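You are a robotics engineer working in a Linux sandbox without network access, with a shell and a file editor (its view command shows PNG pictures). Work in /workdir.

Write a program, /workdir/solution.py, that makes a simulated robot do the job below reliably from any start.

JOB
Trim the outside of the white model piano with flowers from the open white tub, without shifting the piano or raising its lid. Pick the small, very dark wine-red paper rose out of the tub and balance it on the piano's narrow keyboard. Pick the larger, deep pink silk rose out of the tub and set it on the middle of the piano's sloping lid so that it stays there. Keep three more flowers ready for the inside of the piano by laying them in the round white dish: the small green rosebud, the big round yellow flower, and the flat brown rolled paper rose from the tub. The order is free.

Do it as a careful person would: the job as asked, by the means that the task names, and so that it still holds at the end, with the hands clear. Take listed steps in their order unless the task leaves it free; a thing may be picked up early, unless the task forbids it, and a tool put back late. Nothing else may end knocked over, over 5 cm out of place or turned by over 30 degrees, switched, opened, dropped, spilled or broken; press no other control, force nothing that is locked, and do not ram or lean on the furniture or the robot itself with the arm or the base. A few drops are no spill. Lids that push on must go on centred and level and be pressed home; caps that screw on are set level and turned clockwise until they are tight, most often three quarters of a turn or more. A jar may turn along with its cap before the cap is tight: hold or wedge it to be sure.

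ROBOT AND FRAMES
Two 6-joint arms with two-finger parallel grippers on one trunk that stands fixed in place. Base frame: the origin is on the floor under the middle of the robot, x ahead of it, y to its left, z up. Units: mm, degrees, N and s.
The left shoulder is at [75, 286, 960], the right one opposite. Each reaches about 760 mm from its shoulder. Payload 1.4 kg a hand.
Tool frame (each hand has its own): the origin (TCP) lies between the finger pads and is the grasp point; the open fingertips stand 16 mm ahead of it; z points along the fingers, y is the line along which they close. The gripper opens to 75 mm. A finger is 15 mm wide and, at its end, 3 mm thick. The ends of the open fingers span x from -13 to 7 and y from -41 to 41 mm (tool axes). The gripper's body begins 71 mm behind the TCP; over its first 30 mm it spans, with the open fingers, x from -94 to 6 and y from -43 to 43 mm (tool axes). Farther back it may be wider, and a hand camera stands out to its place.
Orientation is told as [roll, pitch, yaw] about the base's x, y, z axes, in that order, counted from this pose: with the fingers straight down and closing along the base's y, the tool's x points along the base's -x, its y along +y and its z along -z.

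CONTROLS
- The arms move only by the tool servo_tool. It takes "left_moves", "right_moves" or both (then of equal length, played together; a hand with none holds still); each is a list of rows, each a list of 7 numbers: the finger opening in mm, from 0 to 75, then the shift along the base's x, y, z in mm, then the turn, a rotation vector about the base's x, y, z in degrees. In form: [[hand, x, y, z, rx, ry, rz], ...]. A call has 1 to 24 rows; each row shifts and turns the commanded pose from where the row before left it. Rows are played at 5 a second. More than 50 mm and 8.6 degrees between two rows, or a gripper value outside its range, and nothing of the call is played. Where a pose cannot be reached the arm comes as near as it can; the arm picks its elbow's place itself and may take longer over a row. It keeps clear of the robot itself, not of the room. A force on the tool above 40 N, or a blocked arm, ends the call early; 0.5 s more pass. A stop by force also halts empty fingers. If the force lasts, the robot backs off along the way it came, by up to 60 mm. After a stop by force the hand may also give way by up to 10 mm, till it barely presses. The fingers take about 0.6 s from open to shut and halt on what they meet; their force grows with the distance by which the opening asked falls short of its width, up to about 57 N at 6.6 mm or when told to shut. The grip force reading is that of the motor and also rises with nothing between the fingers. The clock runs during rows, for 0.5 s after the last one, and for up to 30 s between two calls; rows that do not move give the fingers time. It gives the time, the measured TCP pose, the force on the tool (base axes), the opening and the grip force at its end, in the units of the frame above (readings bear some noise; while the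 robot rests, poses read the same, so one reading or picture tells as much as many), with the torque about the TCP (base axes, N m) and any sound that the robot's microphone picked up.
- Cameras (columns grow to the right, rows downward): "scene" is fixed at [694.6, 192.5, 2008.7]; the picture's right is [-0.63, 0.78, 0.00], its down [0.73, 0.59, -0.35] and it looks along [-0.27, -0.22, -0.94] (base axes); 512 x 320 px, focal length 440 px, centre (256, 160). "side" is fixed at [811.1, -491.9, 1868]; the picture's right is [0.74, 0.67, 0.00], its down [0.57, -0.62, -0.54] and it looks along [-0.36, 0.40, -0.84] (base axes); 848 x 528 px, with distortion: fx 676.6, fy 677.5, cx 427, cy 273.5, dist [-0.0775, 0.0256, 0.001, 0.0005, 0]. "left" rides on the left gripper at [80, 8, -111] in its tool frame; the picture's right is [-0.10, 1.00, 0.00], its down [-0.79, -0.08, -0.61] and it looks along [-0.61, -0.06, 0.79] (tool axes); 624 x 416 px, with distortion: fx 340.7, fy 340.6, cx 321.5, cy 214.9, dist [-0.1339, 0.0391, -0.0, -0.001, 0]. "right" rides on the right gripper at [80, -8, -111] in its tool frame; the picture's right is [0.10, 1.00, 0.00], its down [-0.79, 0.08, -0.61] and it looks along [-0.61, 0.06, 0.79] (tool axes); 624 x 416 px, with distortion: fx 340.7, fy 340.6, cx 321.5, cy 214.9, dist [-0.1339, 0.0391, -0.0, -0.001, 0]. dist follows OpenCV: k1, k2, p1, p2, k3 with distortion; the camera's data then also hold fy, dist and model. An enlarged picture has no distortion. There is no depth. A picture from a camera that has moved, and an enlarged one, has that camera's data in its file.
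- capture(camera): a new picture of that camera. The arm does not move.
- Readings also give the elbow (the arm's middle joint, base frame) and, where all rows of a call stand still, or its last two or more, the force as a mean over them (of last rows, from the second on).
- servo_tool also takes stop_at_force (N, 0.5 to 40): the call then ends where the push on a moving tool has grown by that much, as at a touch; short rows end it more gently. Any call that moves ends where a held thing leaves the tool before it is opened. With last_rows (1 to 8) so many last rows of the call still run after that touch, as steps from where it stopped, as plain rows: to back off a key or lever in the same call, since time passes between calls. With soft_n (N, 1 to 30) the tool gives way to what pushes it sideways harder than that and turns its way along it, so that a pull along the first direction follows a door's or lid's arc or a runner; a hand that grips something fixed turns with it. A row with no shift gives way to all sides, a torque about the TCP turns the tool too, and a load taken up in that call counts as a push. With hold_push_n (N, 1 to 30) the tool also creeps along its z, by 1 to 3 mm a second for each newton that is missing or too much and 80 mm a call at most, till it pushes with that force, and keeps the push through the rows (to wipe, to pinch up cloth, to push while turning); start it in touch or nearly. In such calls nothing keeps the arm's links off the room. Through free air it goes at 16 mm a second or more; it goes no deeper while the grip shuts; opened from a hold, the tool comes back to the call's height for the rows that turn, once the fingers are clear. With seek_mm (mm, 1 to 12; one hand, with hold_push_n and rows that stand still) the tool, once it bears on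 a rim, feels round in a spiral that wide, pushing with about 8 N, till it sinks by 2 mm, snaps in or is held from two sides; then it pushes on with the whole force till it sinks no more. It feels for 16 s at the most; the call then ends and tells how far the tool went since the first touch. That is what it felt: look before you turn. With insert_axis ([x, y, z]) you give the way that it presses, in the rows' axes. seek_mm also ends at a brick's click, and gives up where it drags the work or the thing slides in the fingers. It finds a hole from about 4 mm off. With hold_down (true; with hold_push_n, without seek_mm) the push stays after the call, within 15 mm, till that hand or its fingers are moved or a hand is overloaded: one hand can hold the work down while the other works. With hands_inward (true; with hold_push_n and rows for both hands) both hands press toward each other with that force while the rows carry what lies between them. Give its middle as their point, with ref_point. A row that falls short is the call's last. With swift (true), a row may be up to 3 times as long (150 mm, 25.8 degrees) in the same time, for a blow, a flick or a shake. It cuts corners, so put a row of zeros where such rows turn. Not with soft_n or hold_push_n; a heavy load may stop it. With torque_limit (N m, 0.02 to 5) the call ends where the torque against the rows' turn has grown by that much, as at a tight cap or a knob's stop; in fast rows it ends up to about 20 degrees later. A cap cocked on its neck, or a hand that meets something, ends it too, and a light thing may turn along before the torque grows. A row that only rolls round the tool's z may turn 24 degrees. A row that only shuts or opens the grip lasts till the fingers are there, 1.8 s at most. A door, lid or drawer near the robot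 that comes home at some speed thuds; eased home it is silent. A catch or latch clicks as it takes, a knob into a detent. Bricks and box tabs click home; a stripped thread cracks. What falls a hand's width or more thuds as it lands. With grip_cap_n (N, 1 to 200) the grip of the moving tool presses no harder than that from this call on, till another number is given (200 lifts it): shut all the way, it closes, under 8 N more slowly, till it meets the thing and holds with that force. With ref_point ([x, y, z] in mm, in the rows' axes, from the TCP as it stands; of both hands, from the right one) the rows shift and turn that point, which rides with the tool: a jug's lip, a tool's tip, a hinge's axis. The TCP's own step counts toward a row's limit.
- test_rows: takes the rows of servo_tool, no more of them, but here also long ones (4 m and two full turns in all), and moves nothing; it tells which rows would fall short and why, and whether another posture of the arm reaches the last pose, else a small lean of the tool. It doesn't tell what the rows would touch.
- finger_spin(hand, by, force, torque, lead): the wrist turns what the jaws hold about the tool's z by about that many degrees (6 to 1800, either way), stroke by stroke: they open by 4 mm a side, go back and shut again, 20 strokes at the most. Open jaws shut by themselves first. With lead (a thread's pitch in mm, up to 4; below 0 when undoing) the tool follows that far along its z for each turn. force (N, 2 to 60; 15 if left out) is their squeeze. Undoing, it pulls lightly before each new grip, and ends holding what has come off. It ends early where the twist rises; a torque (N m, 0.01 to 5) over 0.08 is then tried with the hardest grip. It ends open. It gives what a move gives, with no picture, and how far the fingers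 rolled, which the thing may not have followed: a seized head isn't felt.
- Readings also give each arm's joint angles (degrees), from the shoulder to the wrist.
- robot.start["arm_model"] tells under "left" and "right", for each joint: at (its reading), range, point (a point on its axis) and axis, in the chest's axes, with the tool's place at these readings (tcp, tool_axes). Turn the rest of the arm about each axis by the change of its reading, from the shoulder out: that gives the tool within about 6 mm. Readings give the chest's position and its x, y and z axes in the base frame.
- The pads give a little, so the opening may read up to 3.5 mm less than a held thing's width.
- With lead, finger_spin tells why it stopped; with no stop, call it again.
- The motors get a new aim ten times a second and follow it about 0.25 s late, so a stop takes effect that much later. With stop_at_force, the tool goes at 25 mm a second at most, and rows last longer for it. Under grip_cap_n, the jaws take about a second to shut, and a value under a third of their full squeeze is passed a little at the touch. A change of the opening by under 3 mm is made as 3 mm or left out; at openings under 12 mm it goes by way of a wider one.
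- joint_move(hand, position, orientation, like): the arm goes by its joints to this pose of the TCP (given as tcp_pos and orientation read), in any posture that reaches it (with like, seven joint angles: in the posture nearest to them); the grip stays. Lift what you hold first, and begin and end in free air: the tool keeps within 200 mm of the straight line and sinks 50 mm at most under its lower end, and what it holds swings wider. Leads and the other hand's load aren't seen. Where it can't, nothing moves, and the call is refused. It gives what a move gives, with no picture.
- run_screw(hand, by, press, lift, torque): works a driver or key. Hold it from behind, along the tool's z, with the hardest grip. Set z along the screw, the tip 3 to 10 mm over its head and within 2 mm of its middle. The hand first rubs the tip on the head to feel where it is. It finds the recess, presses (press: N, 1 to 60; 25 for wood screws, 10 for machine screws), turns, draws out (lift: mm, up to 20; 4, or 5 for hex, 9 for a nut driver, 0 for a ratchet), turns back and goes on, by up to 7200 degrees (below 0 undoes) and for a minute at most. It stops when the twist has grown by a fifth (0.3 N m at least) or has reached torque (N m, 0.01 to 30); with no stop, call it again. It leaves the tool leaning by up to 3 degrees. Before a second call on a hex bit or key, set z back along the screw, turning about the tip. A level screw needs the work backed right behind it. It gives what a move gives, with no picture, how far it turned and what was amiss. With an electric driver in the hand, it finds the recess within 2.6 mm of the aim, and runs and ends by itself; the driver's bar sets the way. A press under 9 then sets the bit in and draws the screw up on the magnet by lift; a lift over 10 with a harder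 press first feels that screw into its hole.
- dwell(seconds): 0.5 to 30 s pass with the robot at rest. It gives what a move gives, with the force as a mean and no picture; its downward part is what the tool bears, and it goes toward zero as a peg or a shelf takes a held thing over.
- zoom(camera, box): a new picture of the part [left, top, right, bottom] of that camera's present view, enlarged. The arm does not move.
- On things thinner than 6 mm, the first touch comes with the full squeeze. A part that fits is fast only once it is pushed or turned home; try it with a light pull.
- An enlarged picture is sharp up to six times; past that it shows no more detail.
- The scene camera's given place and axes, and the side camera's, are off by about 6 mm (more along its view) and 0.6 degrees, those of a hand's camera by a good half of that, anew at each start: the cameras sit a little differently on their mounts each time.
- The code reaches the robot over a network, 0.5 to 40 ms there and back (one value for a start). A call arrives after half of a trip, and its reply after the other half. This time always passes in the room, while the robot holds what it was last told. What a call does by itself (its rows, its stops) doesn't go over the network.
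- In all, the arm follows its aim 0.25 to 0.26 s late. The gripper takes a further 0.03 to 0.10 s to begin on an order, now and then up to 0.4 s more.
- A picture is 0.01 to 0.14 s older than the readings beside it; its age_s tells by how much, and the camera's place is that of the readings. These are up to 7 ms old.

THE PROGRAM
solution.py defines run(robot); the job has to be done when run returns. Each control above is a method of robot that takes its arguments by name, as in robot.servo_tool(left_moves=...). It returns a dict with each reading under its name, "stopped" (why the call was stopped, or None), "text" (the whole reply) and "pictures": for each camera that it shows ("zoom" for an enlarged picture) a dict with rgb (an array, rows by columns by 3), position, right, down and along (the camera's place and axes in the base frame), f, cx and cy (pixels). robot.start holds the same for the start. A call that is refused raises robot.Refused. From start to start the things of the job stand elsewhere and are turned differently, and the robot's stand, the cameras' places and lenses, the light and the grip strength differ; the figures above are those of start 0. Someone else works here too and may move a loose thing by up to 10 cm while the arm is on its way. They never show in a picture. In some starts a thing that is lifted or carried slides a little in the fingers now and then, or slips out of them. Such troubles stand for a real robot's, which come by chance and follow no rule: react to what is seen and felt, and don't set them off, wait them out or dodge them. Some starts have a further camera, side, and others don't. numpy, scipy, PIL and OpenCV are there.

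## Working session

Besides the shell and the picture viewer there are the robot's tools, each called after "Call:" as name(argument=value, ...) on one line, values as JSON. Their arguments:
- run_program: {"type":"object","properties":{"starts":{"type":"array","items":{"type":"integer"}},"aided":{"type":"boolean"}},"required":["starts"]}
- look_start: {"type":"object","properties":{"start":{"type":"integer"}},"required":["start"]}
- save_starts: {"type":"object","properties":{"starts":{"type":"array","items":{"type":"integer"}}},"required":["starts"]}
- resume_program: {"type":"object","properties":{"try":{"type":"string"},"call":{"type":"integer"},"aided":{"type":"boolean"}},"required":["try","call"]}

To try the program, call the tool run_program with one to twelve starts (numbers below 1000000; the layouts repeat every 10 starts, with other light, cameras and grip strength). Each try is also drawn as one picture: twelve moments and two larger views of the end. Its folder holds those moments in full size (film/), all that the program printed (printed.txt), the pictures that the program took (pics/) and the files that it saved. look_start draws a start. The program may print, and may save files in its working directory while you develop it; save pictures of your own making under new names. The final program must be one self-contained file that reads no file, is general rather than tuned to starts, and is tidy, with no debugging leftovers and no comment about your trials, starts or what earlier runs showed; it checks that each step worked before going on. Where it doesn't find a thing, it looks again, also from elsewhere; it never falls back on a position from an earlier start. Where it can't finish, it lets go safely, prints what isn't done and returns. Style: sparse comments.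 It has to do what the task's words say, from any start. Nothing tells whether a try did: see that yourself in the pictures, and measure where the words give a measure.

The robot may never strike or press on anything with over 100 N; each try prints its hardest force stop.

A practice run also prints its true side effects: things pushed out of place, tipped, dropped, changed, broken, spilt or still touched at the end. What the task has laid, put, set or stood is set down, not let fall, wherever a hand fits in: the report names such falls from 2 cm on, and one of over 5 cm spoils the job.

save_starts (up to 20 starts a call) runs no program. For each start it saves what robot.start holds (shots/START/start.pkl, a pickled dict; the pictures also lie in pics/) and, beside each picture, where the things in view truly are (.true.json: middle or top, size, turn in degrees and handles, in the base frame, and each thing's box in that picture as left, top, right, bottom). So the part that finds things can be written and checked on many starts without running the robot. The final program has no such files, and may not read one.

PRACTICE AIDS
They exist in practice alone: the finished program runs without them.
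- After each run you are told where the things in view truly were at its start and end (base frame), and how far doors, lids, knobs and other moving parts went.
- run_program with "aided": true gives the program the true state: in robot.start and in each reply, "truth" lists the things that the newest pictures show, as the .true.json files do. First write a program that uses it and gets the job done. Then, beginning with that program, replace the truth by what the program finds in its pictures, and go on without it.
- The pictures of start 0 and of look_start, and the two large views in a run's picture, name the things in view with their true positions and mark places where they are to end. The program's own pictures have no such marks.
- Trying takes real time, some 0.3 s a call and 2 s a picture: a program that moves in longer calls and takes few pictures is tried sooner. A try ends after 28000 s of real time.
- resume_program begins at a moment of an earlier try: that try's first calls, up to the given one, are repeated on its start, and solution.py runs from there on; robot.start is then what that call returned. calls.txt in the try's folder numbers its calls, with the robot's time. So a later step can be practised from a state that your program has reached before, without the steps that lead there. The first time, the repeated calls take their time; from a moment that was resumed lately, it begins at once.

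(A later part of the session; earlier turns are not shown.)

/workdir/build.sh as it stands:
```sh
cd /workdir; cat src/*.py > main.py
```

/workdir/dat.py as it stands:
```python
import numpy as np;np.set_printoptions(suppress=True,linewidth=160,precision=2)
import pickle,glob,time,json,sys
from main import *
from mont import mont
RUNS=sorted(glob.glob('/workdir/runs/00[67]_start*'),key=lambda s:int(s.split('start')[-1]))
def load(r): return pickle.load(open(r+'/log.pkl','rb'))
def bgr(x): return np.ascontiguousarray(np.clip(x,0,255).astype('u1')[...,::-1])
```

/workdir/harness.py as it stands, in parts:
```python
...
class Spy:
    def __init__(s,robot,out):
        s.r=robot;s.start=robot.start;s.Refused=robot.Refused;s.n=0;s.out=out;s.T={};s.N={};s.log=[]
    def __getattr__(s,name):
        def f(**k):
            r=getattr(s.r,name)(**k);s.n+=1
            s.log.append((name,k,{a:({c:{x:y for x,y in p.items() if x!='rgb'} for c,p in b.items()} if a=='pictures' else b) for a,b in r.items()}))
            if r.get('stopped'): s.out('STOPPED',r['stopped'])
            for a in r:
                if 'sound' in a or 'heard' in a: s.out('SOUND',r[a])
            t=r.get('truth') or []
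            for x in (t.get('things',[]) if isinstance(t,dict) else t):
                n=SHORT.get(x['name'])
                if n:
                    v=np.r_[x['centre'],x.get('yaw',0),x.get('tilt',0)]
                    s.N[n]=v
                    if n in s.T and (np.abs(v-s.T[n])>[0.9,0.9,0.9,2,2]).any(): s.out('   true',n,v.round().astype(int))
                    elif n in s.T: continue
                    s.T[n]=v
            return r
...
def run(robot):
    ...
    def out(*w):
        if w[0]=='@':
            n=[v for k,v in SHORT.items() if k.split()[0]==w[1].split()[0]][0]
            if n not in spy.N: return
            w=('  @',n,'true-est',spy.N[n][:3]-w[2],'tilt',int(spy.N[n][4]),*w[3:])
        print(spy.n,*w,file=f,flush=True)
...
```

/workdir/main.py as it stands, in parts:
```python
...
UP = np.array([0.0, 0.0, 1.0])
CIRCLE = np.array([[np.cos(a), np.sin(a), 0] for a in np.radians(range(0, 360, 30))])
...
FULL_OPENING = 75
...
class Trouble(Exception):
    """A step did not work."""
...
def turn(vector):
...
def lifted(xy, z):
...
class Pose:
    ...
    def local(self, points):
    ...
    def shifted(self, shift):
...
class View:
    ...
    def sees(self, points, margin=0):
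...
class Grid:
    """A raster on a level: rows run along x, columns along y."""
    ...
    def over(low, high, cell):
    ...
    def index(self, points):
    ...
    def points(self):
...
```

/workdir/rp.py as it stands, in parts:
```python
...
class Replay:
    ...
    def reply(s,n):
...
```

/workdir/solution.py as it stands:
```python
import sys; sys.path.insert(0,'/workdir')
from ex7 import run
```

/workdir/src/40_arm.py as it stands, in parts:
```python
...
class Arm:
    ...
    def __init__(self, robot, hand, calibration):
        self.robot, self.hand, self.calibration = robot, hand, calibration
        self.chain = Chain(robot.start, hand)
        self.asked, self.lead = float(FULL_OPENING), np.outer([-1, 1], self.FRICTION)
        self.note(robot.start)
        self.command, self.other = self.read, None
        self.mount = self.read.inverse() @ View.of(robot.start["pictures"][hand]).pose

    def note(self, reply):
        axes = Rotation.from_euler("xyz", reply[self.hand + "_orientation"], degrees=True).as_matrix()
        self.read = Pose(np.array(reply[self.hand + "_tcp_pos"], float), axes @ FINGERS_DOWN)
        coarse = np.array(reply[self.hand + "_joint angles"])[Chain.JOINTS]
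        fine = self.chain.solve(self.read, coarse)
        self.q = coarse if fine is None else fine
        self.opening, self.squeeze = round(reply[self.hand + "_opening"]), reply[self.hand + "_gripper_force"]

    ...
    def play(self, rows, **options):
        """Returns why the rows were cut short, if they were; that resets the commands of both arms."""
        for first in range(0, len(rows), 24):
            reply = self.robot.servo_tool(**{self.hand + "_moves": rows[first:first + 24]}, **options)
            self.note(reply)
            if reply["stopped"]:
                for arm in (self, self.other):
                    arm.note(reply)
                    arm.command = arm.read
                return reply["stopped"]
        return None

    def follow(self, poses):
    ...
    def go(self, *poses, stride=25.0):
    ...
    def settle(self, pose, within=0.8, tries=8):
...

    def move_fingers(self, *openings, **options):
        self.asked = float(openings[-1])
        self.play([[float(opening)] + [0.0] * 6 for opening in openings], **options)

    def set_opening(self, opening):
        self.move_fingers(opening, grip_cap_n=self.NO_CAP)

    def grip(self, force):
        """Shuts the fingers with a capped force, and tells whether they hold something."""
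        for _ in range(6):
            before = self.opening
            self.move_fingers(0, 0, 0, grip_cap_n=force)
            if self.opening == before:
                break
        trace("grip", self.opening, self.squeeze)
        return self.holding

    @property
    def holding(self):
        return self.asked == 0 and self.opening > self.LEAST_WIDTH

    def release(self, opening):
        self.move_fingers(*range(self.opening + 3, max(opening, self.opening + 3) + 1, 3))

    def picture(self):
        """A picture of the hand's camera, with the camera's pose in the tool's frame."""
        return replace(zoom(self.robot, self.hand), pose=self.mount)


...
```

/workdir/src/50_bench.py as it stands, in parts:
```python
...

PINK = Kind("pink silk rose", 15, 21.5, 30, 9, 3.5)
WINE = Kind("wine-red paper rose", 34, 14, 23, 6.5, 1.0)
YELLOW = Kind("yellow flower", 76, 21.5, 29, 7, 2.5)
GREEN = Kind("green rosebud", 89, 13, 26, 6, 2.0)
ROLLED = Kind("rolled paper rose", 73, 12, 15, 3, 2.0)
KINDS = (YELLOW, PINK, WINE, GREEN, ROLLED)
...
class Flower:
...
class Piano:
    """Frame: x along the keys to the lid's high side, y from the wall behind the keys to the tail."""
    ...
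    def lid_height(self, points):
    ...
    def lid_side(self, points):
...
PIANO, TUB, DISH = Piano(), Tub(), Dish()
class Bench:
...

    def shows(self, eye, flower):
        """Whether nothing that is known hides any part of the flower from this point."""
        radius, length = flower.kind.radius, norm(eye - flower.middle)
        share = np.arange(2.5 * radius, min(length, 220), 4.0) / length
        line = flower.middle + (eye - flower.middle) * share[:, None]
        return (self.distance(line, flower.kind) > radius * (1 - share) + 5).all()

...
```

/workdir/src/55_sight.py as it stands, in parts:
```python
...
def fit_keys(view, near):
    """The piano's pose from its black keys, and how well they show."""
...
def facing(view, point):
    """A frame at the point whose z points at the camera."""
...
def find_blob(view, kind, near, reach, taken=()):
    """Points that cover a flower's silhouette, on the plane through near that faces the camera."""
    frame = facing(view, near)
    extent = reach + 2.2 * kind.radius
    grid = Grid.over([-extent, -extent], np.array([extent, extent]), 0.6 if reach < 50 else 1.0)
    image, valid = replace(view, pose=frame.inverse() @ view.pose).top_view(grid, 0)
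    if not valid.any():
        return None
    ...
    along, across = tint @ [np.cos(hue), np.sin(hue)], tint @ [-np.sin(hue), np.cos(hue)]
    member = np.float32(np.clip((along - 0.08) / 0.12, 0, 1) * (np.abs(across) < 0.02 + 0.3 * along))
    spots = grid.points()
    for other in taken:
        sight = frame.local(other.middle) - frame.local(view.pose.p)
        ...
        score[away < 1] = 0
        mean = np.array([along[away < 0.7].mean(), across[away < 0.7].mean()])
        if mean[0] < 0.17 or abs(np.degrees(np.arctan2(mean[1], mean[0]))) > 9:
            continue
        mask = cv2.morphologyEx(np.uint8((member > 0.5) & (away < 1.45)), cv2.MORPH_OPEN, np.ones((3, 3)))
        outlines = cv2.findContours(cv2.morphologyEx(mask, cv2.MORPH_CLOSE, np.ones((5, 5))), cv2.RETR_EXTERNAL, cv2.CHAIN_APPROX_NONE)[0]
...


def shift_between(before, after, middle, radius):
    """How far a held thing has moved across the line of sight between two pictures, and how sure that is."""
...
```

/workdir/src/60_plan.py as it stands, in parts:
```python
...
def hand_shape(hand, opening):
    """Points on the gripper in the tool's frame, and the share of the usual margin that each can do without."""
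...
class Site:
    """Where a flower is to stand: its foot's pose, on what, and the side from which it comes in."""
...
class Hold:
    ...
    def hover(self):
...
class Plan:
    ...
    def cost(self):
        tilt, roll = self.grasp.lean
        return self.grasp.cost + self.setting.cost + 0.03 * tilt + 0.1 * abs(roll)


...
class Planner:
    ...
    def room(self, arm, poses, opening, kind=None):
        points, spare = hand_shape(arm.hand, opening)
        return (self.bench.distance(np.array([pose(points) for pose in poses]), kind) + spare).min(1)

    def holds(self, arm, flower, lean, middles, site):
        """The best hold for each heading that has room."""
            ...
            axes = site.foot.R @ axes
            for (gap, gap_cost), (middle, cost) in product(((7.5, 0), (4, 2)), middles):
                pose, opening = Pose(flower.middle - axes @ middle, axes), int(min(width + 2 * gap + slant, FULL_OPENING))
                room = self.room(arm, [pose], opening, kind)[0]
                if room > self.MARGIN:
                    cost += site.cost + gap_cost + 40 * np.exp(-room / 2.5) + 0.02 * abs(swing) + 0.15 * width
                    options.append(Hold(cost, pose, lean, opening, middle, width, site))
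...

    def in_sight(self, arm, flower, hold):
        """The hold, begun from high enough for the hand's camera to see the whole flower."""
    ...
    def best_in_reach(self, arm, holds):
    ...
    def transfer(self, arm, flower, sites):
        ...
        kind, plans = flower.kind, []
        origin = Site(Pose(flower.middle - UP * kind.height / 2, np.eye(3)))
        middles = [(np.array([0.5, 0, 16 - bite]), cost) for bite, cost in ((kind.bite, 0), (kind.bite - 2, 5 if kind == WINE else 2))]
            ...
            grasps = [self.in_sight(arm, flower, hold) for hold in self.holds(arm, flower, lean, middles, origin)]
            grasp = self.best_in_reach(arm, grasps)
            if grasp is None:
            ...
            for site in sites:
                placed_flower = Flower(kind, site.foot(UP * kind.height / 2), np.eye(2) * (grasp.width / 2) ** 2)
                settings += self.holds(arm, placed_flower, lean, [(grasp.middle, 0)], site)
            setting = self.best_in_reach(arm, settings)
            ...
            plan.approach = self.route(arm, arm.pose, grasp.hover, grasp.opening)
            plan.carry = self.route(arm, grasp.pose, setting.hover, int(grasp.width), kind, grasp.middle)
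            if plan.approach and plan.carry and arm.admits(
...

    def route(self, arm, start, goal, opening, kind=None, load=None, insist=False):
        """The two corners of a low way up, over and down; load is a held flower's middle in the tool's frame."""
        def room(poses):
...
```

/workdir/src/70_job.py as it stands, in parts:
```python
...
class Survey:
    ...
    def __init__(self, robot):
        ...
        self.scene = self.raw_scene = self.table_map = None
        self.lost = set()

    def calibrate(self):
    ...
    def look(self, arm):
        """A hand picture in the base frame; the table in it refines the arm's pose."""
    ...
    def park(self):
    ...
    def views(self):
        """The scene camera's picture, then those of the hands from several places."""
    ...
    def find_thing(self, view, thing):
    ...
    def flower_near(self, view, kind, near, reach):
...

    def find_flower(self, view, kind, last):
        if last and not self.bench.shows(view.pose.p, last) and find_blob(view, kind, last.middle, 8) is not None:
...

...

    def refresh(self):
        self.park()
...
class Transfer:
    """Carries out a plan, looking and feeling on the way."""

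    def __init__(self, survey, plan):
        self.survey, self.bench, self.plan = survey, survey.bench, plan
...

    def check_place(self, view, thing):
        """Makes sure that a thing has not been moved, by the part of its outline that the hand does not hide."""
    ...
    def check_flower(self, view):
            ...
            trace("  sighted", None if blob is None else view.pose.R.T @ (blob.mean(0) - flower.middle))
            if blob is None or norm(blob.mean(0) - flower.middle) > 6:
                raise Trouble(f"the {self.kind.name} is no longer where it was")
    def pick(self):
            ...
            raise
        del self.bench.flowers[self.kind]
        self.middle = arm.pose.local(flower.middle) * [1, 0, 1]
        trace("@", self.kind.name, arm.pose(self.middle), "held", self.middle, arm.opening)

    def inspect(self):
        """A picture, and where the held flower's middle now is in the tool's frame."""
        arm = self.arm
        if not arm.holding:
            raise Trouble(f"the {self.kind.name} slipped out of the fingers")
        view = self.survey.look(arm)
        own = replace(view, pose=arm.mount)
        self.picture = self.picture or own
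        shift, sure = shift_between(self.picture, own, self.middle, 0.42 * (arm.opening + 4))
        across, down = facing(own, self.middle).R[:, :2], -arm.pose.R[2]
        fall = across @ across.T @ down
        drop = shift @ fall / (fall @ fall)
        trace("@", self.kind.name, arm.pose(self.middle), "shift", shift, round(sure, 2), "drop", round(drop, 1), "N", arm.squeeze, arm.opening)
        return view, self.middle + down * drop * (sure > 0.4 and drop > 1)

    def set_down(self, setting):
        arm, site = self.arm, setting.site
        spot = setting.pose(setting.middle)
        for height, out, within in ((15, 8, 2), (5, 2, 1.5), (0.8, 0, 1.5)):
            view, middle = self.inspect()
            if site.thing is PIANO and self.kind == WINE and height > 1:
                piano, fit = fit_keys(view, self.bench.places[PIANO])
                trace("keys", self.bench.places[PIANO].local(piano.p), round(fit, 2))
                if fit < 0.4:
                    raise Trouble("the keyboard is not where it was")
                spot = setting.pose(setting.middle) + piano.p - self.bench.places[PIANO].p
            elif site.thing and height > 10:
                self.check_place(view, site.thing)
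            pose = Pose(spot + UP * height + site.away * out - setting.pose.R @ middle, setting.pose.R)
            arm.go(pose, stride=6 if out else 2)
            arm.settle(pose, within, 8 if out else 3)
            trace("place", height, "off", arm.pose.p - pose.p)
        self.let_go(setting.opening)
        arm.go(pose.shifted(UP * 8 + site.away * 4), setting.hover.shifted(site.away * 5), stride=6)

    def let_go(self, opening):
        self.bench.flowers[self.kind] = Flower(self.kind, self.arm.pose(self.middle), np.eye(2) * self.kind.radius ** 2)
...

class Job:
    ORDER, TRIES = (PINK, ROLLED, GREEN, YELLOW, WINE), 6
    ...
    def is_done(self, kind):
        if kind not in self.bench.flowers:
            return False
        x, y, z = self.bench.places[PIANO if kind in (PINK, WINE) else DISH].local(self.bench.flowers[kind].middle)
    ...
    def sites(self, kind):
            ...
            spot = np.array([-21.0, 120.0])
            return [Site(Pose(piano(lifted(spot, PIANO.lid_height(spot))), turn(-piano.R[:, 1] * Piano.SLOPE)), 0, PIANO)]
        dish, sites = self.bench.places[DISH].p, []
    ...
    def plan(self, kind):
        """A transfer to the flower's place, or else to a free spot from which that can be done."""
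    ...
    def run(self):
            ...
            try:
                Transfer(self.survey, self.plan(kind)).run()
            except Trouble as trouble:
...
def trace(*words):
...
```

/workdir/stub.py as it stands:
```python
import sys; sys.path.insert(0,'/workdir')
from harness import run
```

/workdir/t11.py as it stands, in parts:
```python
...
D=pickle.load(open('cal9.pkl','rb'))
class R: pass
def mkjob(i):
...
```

View /workdir/v/a.png

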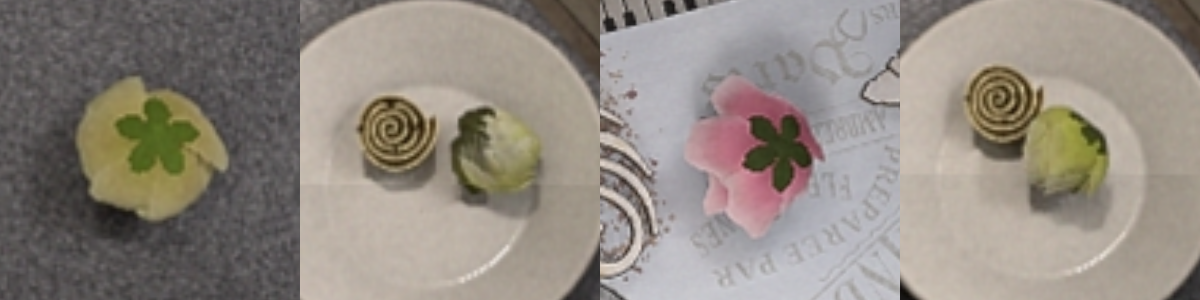

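```bash
cd /workdir && cp -r src src_bak1 && python - <<'E'
def sub(path,a,b,n=1):
    s=open(path).read(); assert s.count(a)>=1,(path,a); open(path,'w').write(s.replace(a,b,n))
def between(path,a,b,new):
    s=open(path).read(); i=s.index(a); j=s.index(b,i); open(path,'w').write(s[:i]+new+s[j:])
A='src/40_arm.py'
sub(A,'''self.asked, self.lead = float(FULL_OPENING), np.outer([-1, 1], self.FRICTION)''','''self.asked, self.width, self.lead = float(FULL_OPENING), None, np.outer([-1, 1], self.FRICTION)''')
sub(A,'''round(reply[self.hand + "_opening"]), reply''','''reply[self.hand + "_opening"], reply''')
sub(A,'''                    arm.command = arm.read
''','''                    arm.command = arm.read
                if "left the tool" in reply["stopped"]:
                    self.width = None
''')
between(A,'    def move_fingers(','    def picture(','''    def move_fingers(self, *openings, **options):
        self.asked, self.width = float(openings[-1]), None
        self.play([[float(opening)] + [0.0] * 6 for opening in openings], **options)

    def set_opening(self, opening):
        self.move_fingers(opening, grip_cap_n=self.NO_CAP)

    def grip(self, force):
        """Shuts the fingers with a capped force, and tells whether they hold something."""
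        for _ in range(6):
            before = self.opening
            self.move_fingers(0, 0, 0, grip_cap_n=force)
            if abs(self.opening - before) < 0.6:
                break
        trace("grip", self.opening, self.squeeze)
        self.width = self.opening
        return self.holding

    @property
    def holding(self):
        return self.width is not None and self.opening > self.LEAST_WIDTH

    def release(self, opening):
        first = round(self.opening) + 3
        self.move_fingers(*range(first, max(opening, first) + 1, 3))

''')
B='src/50_bench.py'
sub(B,'21.5, 29, 7, 2.5)','21.5, 29, 9.5, 2.0)')
sub(B,'13, 26, 6, 2.0)','13, 26, 8, 1.5)')
sub(B,'21.5, 30, 9, 3.5)','21.5, 30, 9, 2.5)')
sub(B,'''    def shows(self''','''    def footing(self, spot):
        """The pose of a thing's foot that stands at this spot."""
        piano = self.places[PIANO]
        on_lid = PIANO.lid_side(piano.local([spot]))[0] < 0 and spot[2] > piano.p[2] + Piano.KEYS
        return Pose(spot, turn(-piano.R[:, 1] * Piano.SLOPE * on_lid))

    def shows(self''')
S='src/55_sight.py'
between(S,'    member = np.float32(np.clip((along','    spots = grid.points()','''    petal = np.clip((along - 0.08) / 0.12, 0, 1) * (np.abs(across) < 0.02 + 0.3 * along)
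    leaf = (tint[..., 0] < -0.2 * tint[..., 1] - 0.02) & (tint[..., 1] > 0.15)
    member = np.float32(np.maximum(petal, leaf))
''')
between(S,'        mean = np.array([along[away','        mask = cv2.morphologyEx','''        bloom = (away < 0.75) & (cv2.dilate(np.uint8(leaf), np.ones((5, 5))) == 0)
        if bloom.sum() < 0.3 * (away < 0.75).sum():
            continue
        if along[bloom].mean() < 0.17 or abs(across[bloom].mean()) > 0.17 * along[bloom].mean():
            continue
''')
P='src/60_plan.py'
sub(P,'''hand_shape(arm.hand, opening)''','''hand_shape(arm.hand, round(opening))''')
sub(P,'''    def holds(self, arm, flower, lean, middles, site):''','''    def holds(self, arm, flower, lean, middle, site):''')
sub(P,'''            for (gap, gap_cost), (middle, cost) in product(((7.5, 0), (4, 2)), middles):''','''            for gap, cost in ((7.5, 0), (4, 2)):''')
sub(P,'''cost += site.cost + gap_cost + 40''','''cost += site.cost + 40''')
between(P,'        origin = Site(','            grasp = self.best_in_reach(arm, grasps)','''        origin = Site(self.bench.footing(flower.middle - UP * kind.height / 2))
        for lean, shallow in product(self.LEANS, (False, True)):
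            middle = np.array([0.5, 0, 16 - kind.bite + 2.5 * shallow])
            grasps = [self.in_sight(arm, flower, hold) for hold in self.holds(arm, flower, lean, middle, replace(origin, cost=5 * shallow))]
''')
sub(P,'''site.foot(UP * kind.height / 2), np.eye(2)''','''site.foot(UP * (kind.height / 2 + 2)), np.eye(2)''') if 0 else None
sub(P,'''[(grasp.middle, 0)], site)''','''middle, site)''')
sub(P,'''plan.setting.hover, int(grasp.width)''','''setting.hover, grasp.width''') if 0 else sub(P,'int(grasp.width)','grasp.width')
J='src/70_job.py'
between(J,'    def find_flower(','    def refresh(','''    def find_again(self, last):
        """A flower at about the place where it was last seen or put."""
        view = self.scene
        if not self.bench.shows(view.pose.p, last) and find_blob(view, last.kind, last.middle, 8) is not None:
            return last
        return self.flower_near(view, last.kind, last.middle, 14)

    def search(self, view, kind):
        places = [(self.bench.places[TUB].p + UP * 15, 100)] * (kind in (PINK, WINE, ROLLED))
        if view is self.scene:
            places.append((lifted(self.MIDDLE, self.bench.table + 15), self.RANGE))
        else:
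            spots = lifted(Grid.over([270, -230], np.array([680, 330]), 100.0).points().reshape(-1, 2), self.bench.table + 15)
            places += [(spot, 72) for spot in spots[view.sees(spots)]]
        return next(filter(None, (self.flower_near(view, kind, near, reach) for near, reach in places)), None)

    def keep(self, flower):
        if flower:
            self.bench.flowers[flower.kind] = flower
        return flower is not None

    def find_all(self):
        last, self.bench.flowers, things = self.bench.flowers, {}, [PIANO, TUB, DISH]
        for view in self.views():
            things = [thing for thing in things if not self.find_thing(view, thing)]
            if not things:
                break
        else:
            raise Trouble(f"the {things[0].name} was not found")
        kinds = [kind for kind in KINDS if kind not in last or not self.keep(self.find_again(last[kind]))]
        for view in self.views():
            kinds = [kind for kind in kinds if not self.keep(self.search(view, kind))]
            if self.lost.issuperset(kinds):
                break
            trace("searching", [kind.name for kind in kinds])
        self.lost = set(kinds)
        self.park()

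''')
between(J,'    def __init__(self, survey, plan):','    def check_place(','''    def __init__(self, survey, plan, slack):
        self.survey, self.bench, self.plan, self.slack = survey, survey.bench, plan, slack
        self.arm, self.kind = plan.arm, plan.flower.kind
        self.middle = self.picture = None
        self.aloft = False

''')
sub(J,'flower.middle) > 6:','flower.middle) > self.slack:')
between(J,'        del self.bench.flowers[self.kind]','class Job:','''        del self.bench.flowers[self.kind]
        self.middle, self.aloft = arm.pose.local(flower.middle) * [1, 0, 1], True
        trace("@", self.kind.name, arm.pose(self.middle), "held", self.middle, arm.opening)

    def inspect(self):
        """Takes a picture, and notes how far the flower is seen or felt to have slid down in the fingers."""
        arm = self.arm
        if not arm.holding:
            raise Trouble(f"the {self.kind.name} slipped out of the fingers")
        view = self.survey.look(arm)
        before, self.picture = self.picture, replace(view, pose=arm.mount)
        if before:
            shift, sure = shift_between(before, self.picture, self.middle, 0.42 * (arm.opening + 4))
            across, down = facing(before, self.middle).R[:, :2], -arm.pose.R[2]
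            fall = across @ across.T @ down
            seen = shift @ fall / (fall @ fall) * (sure > 0.45)
            felt = np.sqrt(arm.width ** 2 - arm.opening ** 2) / 2 if arm.width - arm.opening > 1.4 else 0
            trace("@", self.kind.name, arm.pose(self.middle), "sure", round(sure, 2), "seen", round(seen, 1), "felt", round(felt, 1), "N", arm.squeeze, arm.opening)
            if max(seen, felt) > 1.5:
                self.middle, arm.width = self.middle + down * max(seen, felt), arm.opening
        return view

    def set_down(self, setting):
        """Lets the flower go just clear of its place, so that it is never pressed."""
        arm, site = self.arm, setting.site
        spot, on_keys = setting.pose(setting.middle), site.thing is PIANO and self.kind == WINE
        for height, out, within in ((16, 8, 2.5), (9, 2, 1.5), (4, 0, 1.5)) if on_keys else ((13, 0, 4), (3.5, 0, 2.5)):
            view = self.inspect()
            if on_keys and out:
                piano, fit = fit_keys(view, self.bench.places[PIANO])
                trace("keys", self.bench.places[PIANO].local(piano.p), round(fit, 2))
                if fit < 0.4:
                    raise Trouble("the keyboard is not where it was")
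                spot = setting.pose(setting.middle) + piano.p - self.bench.places[PIANO].p
            elif site.thing and height > 10:
                self.check_place(view, site.thing)
            pose = Pose(spot + UP * height + site.away * out - setting.pose.R @ self.middle, setting.pose.R)
            arm.go(pose, stride=6 if height > 5 else 3)
            arm.settle(pose, within, 4)
            self.aloft = not arm.holding and self.aloft
            trace("place", height, "off", arm.pose.p - pose.p)
        self.bench.flowers[self.kind] = Flower(self.kind, spot, np.eye(2) * self.kind.radius ** 2)
        arm.release(setting.opening)
        arm.go(pose.shifted(UP * 8 + site.away * 4), setting.hover.shifted(site.away * 5), stride=6)

    def give_up(self):
        """Returns a flower that is still held to where it came from, or else lowers it where it is."""
        arm, grasp = self.arm, self.plan.grasp
        with suppress(Trouble):
            if arm.holding:
                corners = self.survey.planner.route(arm, arm.pose, grasp.hover, arm.opening, self.kind, self.middle, True)
                arm.go(*corners or self.plan.carry[::-1], grasp.hover)
                self.set_down(grasp)
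        with suppress(Trouble):
            if arm.holding:
                spot = arm.pose(self.middle)
                ground = self.bench.ground(spot + CIRCLE * self.kind.radius).max()
                arm.go(arm.pose.shifted(UP * (ground + self.kind.height / 2 + 4 - spot[2])), stride=5)
        if arm.asked == 0:
            arm.release(grasp.opening)

    def run(self):
        self.pick()
        try:
            self.inspect()
            self.arm.go(self.plan.carry[0], stride=15)
            self.inspect()
            self.arm.go(self.plan.carry[1], self.plan.setting.hover)
            self.set_down(self.plan.setting)
        except Trouble:
            self.give_up()
            raise
        finally:
            if self.aloft:
                self.survey.fallen.add(self.kind)
            else:
                self.survey.fallen.discard(self.kind)


''')
sub(J,'self.lost = set()\n','self.lost, self.fallen = set(), set()\n')
sub(J,'''            return [Site(Pose(piano(lifted(spot, PIANO.lid_height(spot))), turn(-piano.R[:, 1] * Piano.SLOPE)), 0, PIANO)]''','''            return [Site(self.bench.footing(piano(lifted(spot, PIANO.lid_height(spot)))), 0, PIANO)]''')
sub(J,'''        if kind not in self.bench.flowers:
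''','''        if kind not in self.bench.flowers or kind in self.survey.fallen:
''')
sub(J,'Transfer(self.survey, self.plan(kind)).run()','Transfer(self.survey, self.plan(kind), 5 + tries[kind]).run()')
E
sh build.sh; python t11.py prgyw 0 1 5 2>&1 | tail -30
```

```text
-- 0 [ 539.23 -101.9   760.59] [[np.True_, np.True_, np.True_], [np.True_, np.True_, np.True_]]
Traceback (most recent call last):
  File "/workdir/t11.py", line 20, in <module>
    t=time.time();p=J.plan(k);show(J,p,t)
                    ~~~~~~^^^
  File "/workdir/main.py", line 1348, in plan
    plan = self.direct_plan(flower, sites)
  File "/workdir/main.py", line 1343, in direct_plan
    return next(filter(None, (self.planner.transfer(self.arms[hand], flower, sites) for hand in hands)), None)
  File "/workdir/main.py", line 1343, in <genexpr>
    return next(filter(None, (self.planner.transfer(self.arms[hand], flower, sites) for hand in hands)), None)
                              ~~~~~~~~~~~~~~~~~~~~~^^^^^^^^^^^^^^^^^^^^^^^^^^^^^^^^
  File "/workdir/main.py", line 969, in transfer
    if plan.approach and plan.carry and arm.admits(
                                        ~~~~~~~~~~^
  File "/workdir/main.py", line 459, in admits
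    return "fall short" not in self.robot.test_rows(**{self.hand + "_moves": rows})["text"]
                               ^^^^^^^^^^^^^^^^^^^^
AttributeError: 'R' object has no attribute 'test_rows'
```

```bash
cd /workdir && sed -i 's/^class R: pass/class R:\n    def test_rows(s,**k): return {"text":""}/' t11.py && python t11.py prgyw 0 1 5 2>&1 | tail -30 && python - <<'E'
s=open('/workdir/harness.py').read()
s=s.replace("""        def f(**k):
""","""        def f(**k):
            for h in ('left_moves','right_moves'):
                rows=k.get(h)
                if name=='servo_tool' and rows and s.inject.get(s.kind) and rows[0][0]==0 and np.abs(np.array(rows)[:,1:3]).sum()>60:
                    s.inject[s.kind]-=1;i=int(s.rng.uniform(0.05,0.9)*(len(rows)-3));rows=k[h]=[list(x) for x in rows]
                    rows[i][0]=rows[i+1][0]=rows[i+2][0]=60.;s.out('INJECT',s.kind,i,len(rows))
""",1)
s=s.replace("s.log=[]","s.log=[];s.kind=None;s.rng=np.random.default_rng();s.inject=eval(open('/workdir/inject.txt').read())")
s=s.replace("""        if w[0]=='@':""","""        if w[0]=='PLAN': spy.kind=w[1].split()[0]
        if w[0]=='@':""")
open('/workdir/harness.py','w').write(s)
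E
echo "{'pink':1,'wine-red':1,'yellow':1,'green':1,'rolled':1}" > inject.txt; cp stub.py solution.py
```

```text
-- 0 [ 539.23 -101.9   760.59] [[np.True_, np.True_, np.True_], [np.True_, np.True_, np.True_]]
pink s left (35, 0) yaw -21 -18 open 57 57 bite 9.0 room [7.85] [8.28] rise 41.0 vis 1 [596. 130. 874.] elb 47.0 z 861.0 941.0 6.2
rolled right (25, -6) yaw -5 62 open 33 40 bite 0.5 room [6.67] [5.83] rise 35.0 vis 1 [ 330. -177.  769.] elb 51.0 z 841.0 861.0 3.9
green  right (45, 0) yaw 44 -29 open 41 41 bite 8.0 room [7.1] [7.1] rise 35.0 vis 1 [ 318. -147.  769.] elb 125.0 z 815.0 811.0 6.4
yellow right (0, 0) yaw 56 17 open 56 49 bite 9.5 room [9.] [6.84] rise 35.0 vis 1 [ 354. -150.  771.] elb 50.0 z 817.0 831.0 5.8
wine-r right (45, 0) yaw 53 29 open 44 44 bite 6.5 room [6.66] [6.66] rise 47.0 vis 1 [489.  45. 822.] elb 79.0 z 829.0 931.0 5.0
-- 1 [ 476.22 -105.61  758.3 ] 
pink s left (25, 0) yaw -46 -20 open 56 56 bite 9.0 room [8.31] [8.4] rise 35.0 vis 1 [534. 127. 871.] elb 52.0 z 878.0 938.0 5.5
rolled right (0, -6) yaw 79 77 open 40 40 bite 3.0 room [6.11] [5.74] rise 71.0 vis 1 [ 274. -137.  766.] elb 55.0 z 853.0 858.0 5.1
green  right (45, 0) yaw 49 -15 open 41 41 bite 8.0 room [7.1] [6.96] rise 35.0 vis 1 [ 253. -110.  766.] elb 143.0 z 812.0 818.0 6.3
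yellow right (20, 0) yaw 60 41 open 56 56 bite 9.5 room [7.52] [6.26] rise 35.0 vis 1 [ 289. -104.  769.] elb 85.0 z 814.0 828.0 6.0
wine-r right (45, 0) yaw 55 33 open 44 44 bite 6.5 room [6.66] [6.66] rise 47.0 vis 1 [427.  41. 819.] elb 100.0 z 827.0 928.0 5.6
-- 5 [ 526.26 -101.21  760.47] 
pink s left (30, 0) yaw -42 -18 open 58 58 bite 9.0 room [7.23] [8.3] rise 35.0 vis 1 [584. 132. 874.] elb 44.0 z 860.0 940.0 5.9
rolled right (20, -6) yaw -4 68 open 40 40 bite 0.5 room [6.1] [6.28] rise 35.0 vis 1 [ 351. -132.  768.] elb 42.0 z 840.0 860.0 3.7
green  right (45, 0) yaw 43 -14 open 40 40 bite 8.0 room [7.1] [6.88] rise 35.0 vis 1 [ 333. -105.  768.] elb 129.0 z 814.0 820.0 6.1
yellow right (25, 0) yaw 3 33 open 57 50 bite 9.5 room [7.35] [7.26] rise 35.0 vis 1 [ 369. -102.  770.] elb 59.0 z 816.0 830.0 5.1
wine-r right (45, 0) yaw 53 30 open 43 43 bite 6.5 room [6.66] [6.66] rise 47.0 vis 1 [477.  46. 821.] elb 83.0 z 829.0 930.0 4.8
```

```bash
cd /workdir && python - <<'E'
def sub(path,a,b,n=1):
    s=open(path).read(); assert s.count(a)>=1,(path,a); open(path,'w').write(s.replace(a,b,n))
P='src/60_plan.py'
sub(P,'2.5 * shallow])','2 * shallow])')
sub(P,'room = self.room(arm, [pose], opening, kind)[0]','room = self.room(arm, [pose.shifted(UP * 2 * bool(site.thing))], opening, kind)[0]')
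sub(P,'0.03 * tilt','0.05 * tilt')
E
sh build.sh; python t11.py rgy 0 1 5 2>&1 | tail -30; cat inject.txt solution.py
```

```text
-- 0 [ 539.23 -101.9   760.59] [[np.True_, np.True_, np.True_], [np.True_, np.True_, np.True_]]
rolled right (35, 0) yaw -32 75 open 32 39 bite 3.0 room [4.9] [4.29] rise 35.0 vis 1 [ 330. -177.  769.] elb 60.0 z 841.0 861.0 3.3
green  right (15, 0) yaw 44 -29 open 41 41 bite 8.0 room [7.72] [5.58] rise 35.0 vis 1 [ 318. -147.  769.] elb 86.0 z 816.0 811.0 5.6
yellow right (0, 0) yaw 56 17 open 56 56 bite 9.5 room [9.] [5.3] rise 35.0 vis 1 [ 354. -150.  771.] elb 50.0 z 817.0 831.0 5.2
-- 1 [ 476.22 -105.61  758.3 ] 
rolled right (0, -6) yaw 79 77 open 40 40 bite 3.0 room [6.11] [5.74] rise 71.0 vis 1 [ 274. -137.  766.] elb 55.0 z 853.0 858.0 3.8
green  right (10, 0) yaw 49 -15 open 41 41 bite 8.0 room [8.08] [5.38] rise 35.0 vis 1 [ 253. -110.  766.] elb 101.0 z 814.0 818.0 5.8
yellow right (5, 0) yaw 60 41 open 56 56 bite 9.5 room [8.51] [5.44] rise 35.0 vis 1 [ 289. -104.  769.] elb 54.0 z 814.0 828.0 5.2
-- 5 [ 526.26 -101.21  760.47] 
rolled right (20, -6) yaw -4 68 open 40 40 bite 3.0 room [4.39] [4.39] rise 35.0 vis 1 [ 351. -132.  768.] elb 41.0 z 840.0 860.0 3.5
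green  right (0, 0) yaw 43 -24 open 40 40 bite 8.0 room [9.] [4.63] rise 35.0 vis 1 [ 333. -105.  768.] elb 64.0 z 816.0 820.0 5.7
yellow right (25, 0) yaw 3 33 open 57 57 bite 9.5 room [7.35] [5.49] rise 35.0 vis 1 [ 369. -102.  770.] elb 59.0 z 816.0 830.0 4.5
{'pink':1,'wine-red':1,'yellow':1,'green':1,'rolled':1}
import sys; sys.path.insert(0,'/workdir')
from harness import run
```

```bash
cd /workdir && sed -i 's/cost=5 \* shallow/cost=3 * shallow/' src/60_plan.py && sh build.sh
```

```text
(no output)
```

Call:
run_program(starts=[16,17,18], aided=true)

```text
start 16: the program ran to its end; ended at 947 s after 579 calls; force stops 0; side effects: none; picture: runs/074_start16/film.png
truly, at the start (base frame, mm): wine-red paper rose middle [584.0, -74.0, 775.0], turned -90.0 degrees; piano keyboard top [483.0, 47.0, 821.0], turned -60.0 degrees; pink silk rose middle [510.0, -100.0, 778.0], turned -90.0 degrees; piano lid top top [592.0, 135.0, 873.0], turned -60.0 degrees; green rosebud middle [364.0, 4.0, 773.0], turned -172.0 degrees; trinket dish middle [317.0, -99.0, 772.0], turned 79.0 degrees; yellow ranunculus middle [325.0, 89.0, 775.0], turned -108.0 degrees; rolled paper rose middle [584.0, -127.0, 771.0], turned -90.0 degrees; tall support block middle [520.0, 68.0, 853.0], turned -60.0 degrees; black tub lid middle [380.0, 260.0, 762.0], turned -90.0 degrees; piano lid middle [564.0, 113.0, 873.0], turned to 11.9 degrees (shut 12.0, open 96.0); flower tub middle [530.0, -100.0, 789.0], turned -90.0 degrees; model piano middle [570.0, 100.0, 808.0], turned -60.0 degrees; tall support block middle [625.0, 129.0, 853.0], turned -60.0 degrees
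truly, at the end (base frame, mm): wine-red paper rose middle [482.0, 43.0, 834.0], turned 6.0 degrees; piano keyboard top [482.0, 47.0, 821.0], turned -60.0 degrees; pink silk rose middle [586.0, 131.0, 884.0], turned 138.0 degrees; piano lid top top [592.0, 135.0, 873.0], turned -60.0 degrees; green rosebud middle [293.0, -94.0, 781.0], turned 117.0 degrees; trinket dish middle [317.0, -99.0, 772.0], turned 79.0 degrees; yellow ranunculus middle [332.0, -87.0, 783.0], turned -126.0 degrees; rolled paper rose middle [316.0, -118.0, 776.0], turned 28.0 degrees; wooden plaque middle [350.0, 600.0, 766.0], turned -90.0 degrees; black tub lid middle [380.0, 260.0, 762.0], turned -90.0 degrees; wooden craft stick middle [350.0, 700.0, 761.0], turned -90.0 degrees; sanding block middle [350.0, 800.0, 776.0], turned -90.0 degrees; low spacer block middle [613.0, 451.0, 768.0], turned -97.0 degrees
truly, parts that move: piano lid turns from 12 (shut) to 96 (open) degrees: 11.9 at the start, 11.9 to 11.9 on the way, 11.9 at the end
the rolled paper rose slipped out of the fingers; looking again
the rolled paper rose was missed; looking again
the green rosebud slipped out of the fingers; looking again
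the yellow flower slipped out of the fingers; looking again
the wine-red paper rose slipped out of the fingers; looking again
all five flowers are in place

start 17: the program ran to its end; ended at 1021 s after 566 calls; force stops 0; side effects: trim flower was dropped, not set down; spare flower was dropped, not set down; wine-red paper rose was let fall 8 cm into its place; pink silk rose was let fall 15 cm into its place; picture: runs/074_start17/film.png
truly, at the start (base frame, mm): wine-red paper rose middle [584.0, -24.0, 775.0], turned -90.0 degrees; piano keyboard top [483.0, 97.0, 821.0], turned -60.0 degrees; pink silk rose middle [510.0, -50.0, 778.0], turned -90.0 degrees; piano lid top top [592.0, 185.0, 873.0], turned -60.0 degrees; green rosebud middle [394.0, 92.0, 773.0], turned -12.0 degrees; trinket dish middle [337.0, -88.0, 772.0], turned 72.0 degrees; yellow ranunculus middle [334.0, 27.0, 775.0], turned -157.0 degrees; rolled paper rose middle [584.0, -77.0, 771.0], turned -90.0 degrees; tall support block middle [520.0, 118.0, 853.0], turned -60.0 degrees; piano lid middle [564.0, 163.0, 873.0], turned to 11.9 degrees (shut 12.0, open 96.0); black tub lid middle [380.0, 310.0, 762.0], turned -90.0 degrees; model piano middle [570.0, 150.0, 808.0], turned -60.0 degrees; flower tub middle [530.0, -50.0, 789.0], turned -90.0 degrees; tall support block middle [625.0, 179.0, 853.0], turned -60.0 degrees
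truly, at the end (base frame, mm): wine-red paper rose middle [477.0, 81.0, 769.0], turned 113.0 degrees; piano keyboard top [485.0, 101.0, 821.0], turned -61.0 degrees; pink silk rose middle [570.0, 64.0, 775.0], turned 128.0 degrees; piano lid top top [595.0, 188.0, 873.0], turned -61.0 degrees; green rosebud middle [319.0, -86.0, 778.0], turned 56.0 degrees; trinket dish middle [337.0, -89.0, 772.0], turned 71.0 degrees; yellow ranunculus middle [387.0, -35.0, 775.0], turned -136.0 degrees; rolled paper rose middle [332.0, -109.0, 776.0], turned -47.0 degrees; black tub lid middle [380.0, 310.0, 762.0], turned -90.0 degrees; wooden plaque middle [350.0, 650.0, 766.0], turned -90.0 degrees; wooden craft stick middle [350.0, 750.0, 761.0], turned -90.0 degrees
truly, parts that move: piano lid turns from 12 (shut) to 96 (open) degrees: 11.9 at the start, 11.9 to 11.9 on the way, 11.9 at the end
the pink silk rose slipped out of the fingers; looking again
the pink silk rose cannot be reached; looking again
the pink silk rose cannot be reached; looking again
the rolled paper rose slipped out of the fingers; looking again
the green rosebud slipped out of the fingers; looking again
the yellow flower slipped out of the fingers; looking again
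the yellow flower is no longer where it was; looking again
the yellow flower is no longer where it was; looking again
the wine-red paper rose slipped out of the fingers; looking again
the right arm was stopped in row 6 (right hand): the held thing left the tool; the commanded pose is now the measured one; looking again
the wine-red paper rose was missed; looking again
the pink silk rose cannot be reached; looking again
the pink silk rose cannot be reached; looking again
the pink silk rose cannot be reached; looking again
the yellow flower is no longer where it was; looking again
the yellow flower is no longer where it was; looking again
the yellow flower is no longer where it was; looking again
the wine-red paper rose cannot be reached; looking again
the wine-red paper rose cannot be reached; looking again
the wine-red paper rose cannot be reached; looking again
not in place: pink silk rose, yellow flower, wine-red paper rose

start 18: the program ran to its end; ended at 686 s after 513 calls; force stops 0; side effects: spare flower was dropped, not set down; wine-red paper rose was let fall 14 cm into its place; picture: runs/074_start18/film.png
truly, at the start (base frame, mm): wine-red paper rose middle [584.0, -74.0, 775.0], turned -90.0 degrees; piano keyboard top [483.0, 47.0, 821.0], turned -60.0 degrees; pink silk rose middle [510.0, -100.0, 778.0], turned -90.0 degrees; piano lid top top [592.0, 135.0, 873.0], turned -60.0 degrees; green rosebud middle [375.0, -30.0, 773.0], turned -69.0 degrees; trinket dish middle [354.0, -141.0, 772.0], turned 93.0 degrees; yellow ranunculus middle [336.0, 127.0, 775.0], turned 81.0 degrees; rolled paper rose middle [584.0, -127.0, 771.0], turned -90.0 degrees; tall support block middle [520.0, 68.0, 853.0], turned -60.0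 degrees; black tub lid middle [380.0, 260.0, 762.0], turned -90.0 degrees; piano lid middle [564.0, 113.0, 873.0], turned to 11.9 degrees (shut 12.0, open 96.0); model piano middle [570.0, 100.0, 808.0], turned -60.0 degrees; flower tub middle [530.0, -100.0, 789.0], turned -90.0 degrees; tall support block middle [625.0, 129.0, 853.0], turned -60.0 degrees; glass mixing mat middle [613.0, 318.0, 762.0], turned -90.0 degrees
truly, at the end (base frame, mm): wine-red paper rose middle [583.0, -7.0, 769.0], turned -100.0 degrees; piano keyboard top [483.0, 47.0, 821.0], turned -60.0 degrees; pink silk rose middle [581.0, 135.0, 891.0], turned -108.0 degrees; piano lid top top [591.0, 135.0, 872.0], turned -60.0 degrees; green rosebud middle [334.0, -133.0, 781.0], turned 171.0 degrees; trinket dish middle [354.0, -142.0, 772.0], turned 93.0 degrees; yellow ranunculus middle [363.0, -136.0, 783.0], turned -68.0 degrees; rolled paper rose middle [347.0, -165.0, 776.0], turned -5.0 degrees; wooden plaque middle [350.0, 600.0, 766.0], turned -90.0 degrees; black tub lid middle [380.0, 260.0, 762.0], turned -90.0 degrees; wooden craft stick middle [350.0, 700.0, 761.0], turned -90.0 degrees; sanding block middle [350.0, 800.0, 776.0], turned -90.0 degrees; low spacer block middle [613.0, 451.0, 768.0], turned -97.0 degrees
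truly, parts that move: piano lid turns from 12 (shut) to 96 (open) degrees: 11.9 at the start, 11.8 to 11.9 on the way, 11.8 at the end
the pink silk rose slipped out of the fingers; looking again
the left arm did not get to [556. 103. 913.]; looking again
the left arm was stopped in row 4 (left hand): the held thing left the tool; the commanded pose is now the measured one; looking again
the rolled paper rose slipped out of the fingers; looking again
the rolled paper rose was missed; looking again
the green rosebud slipped out of the fingers; looking again
the yellow flower slipped out of the fingers; looking again
the wine-red paper rose slipped out of the fingers; looking again
not in place: wine-red paper rose
```

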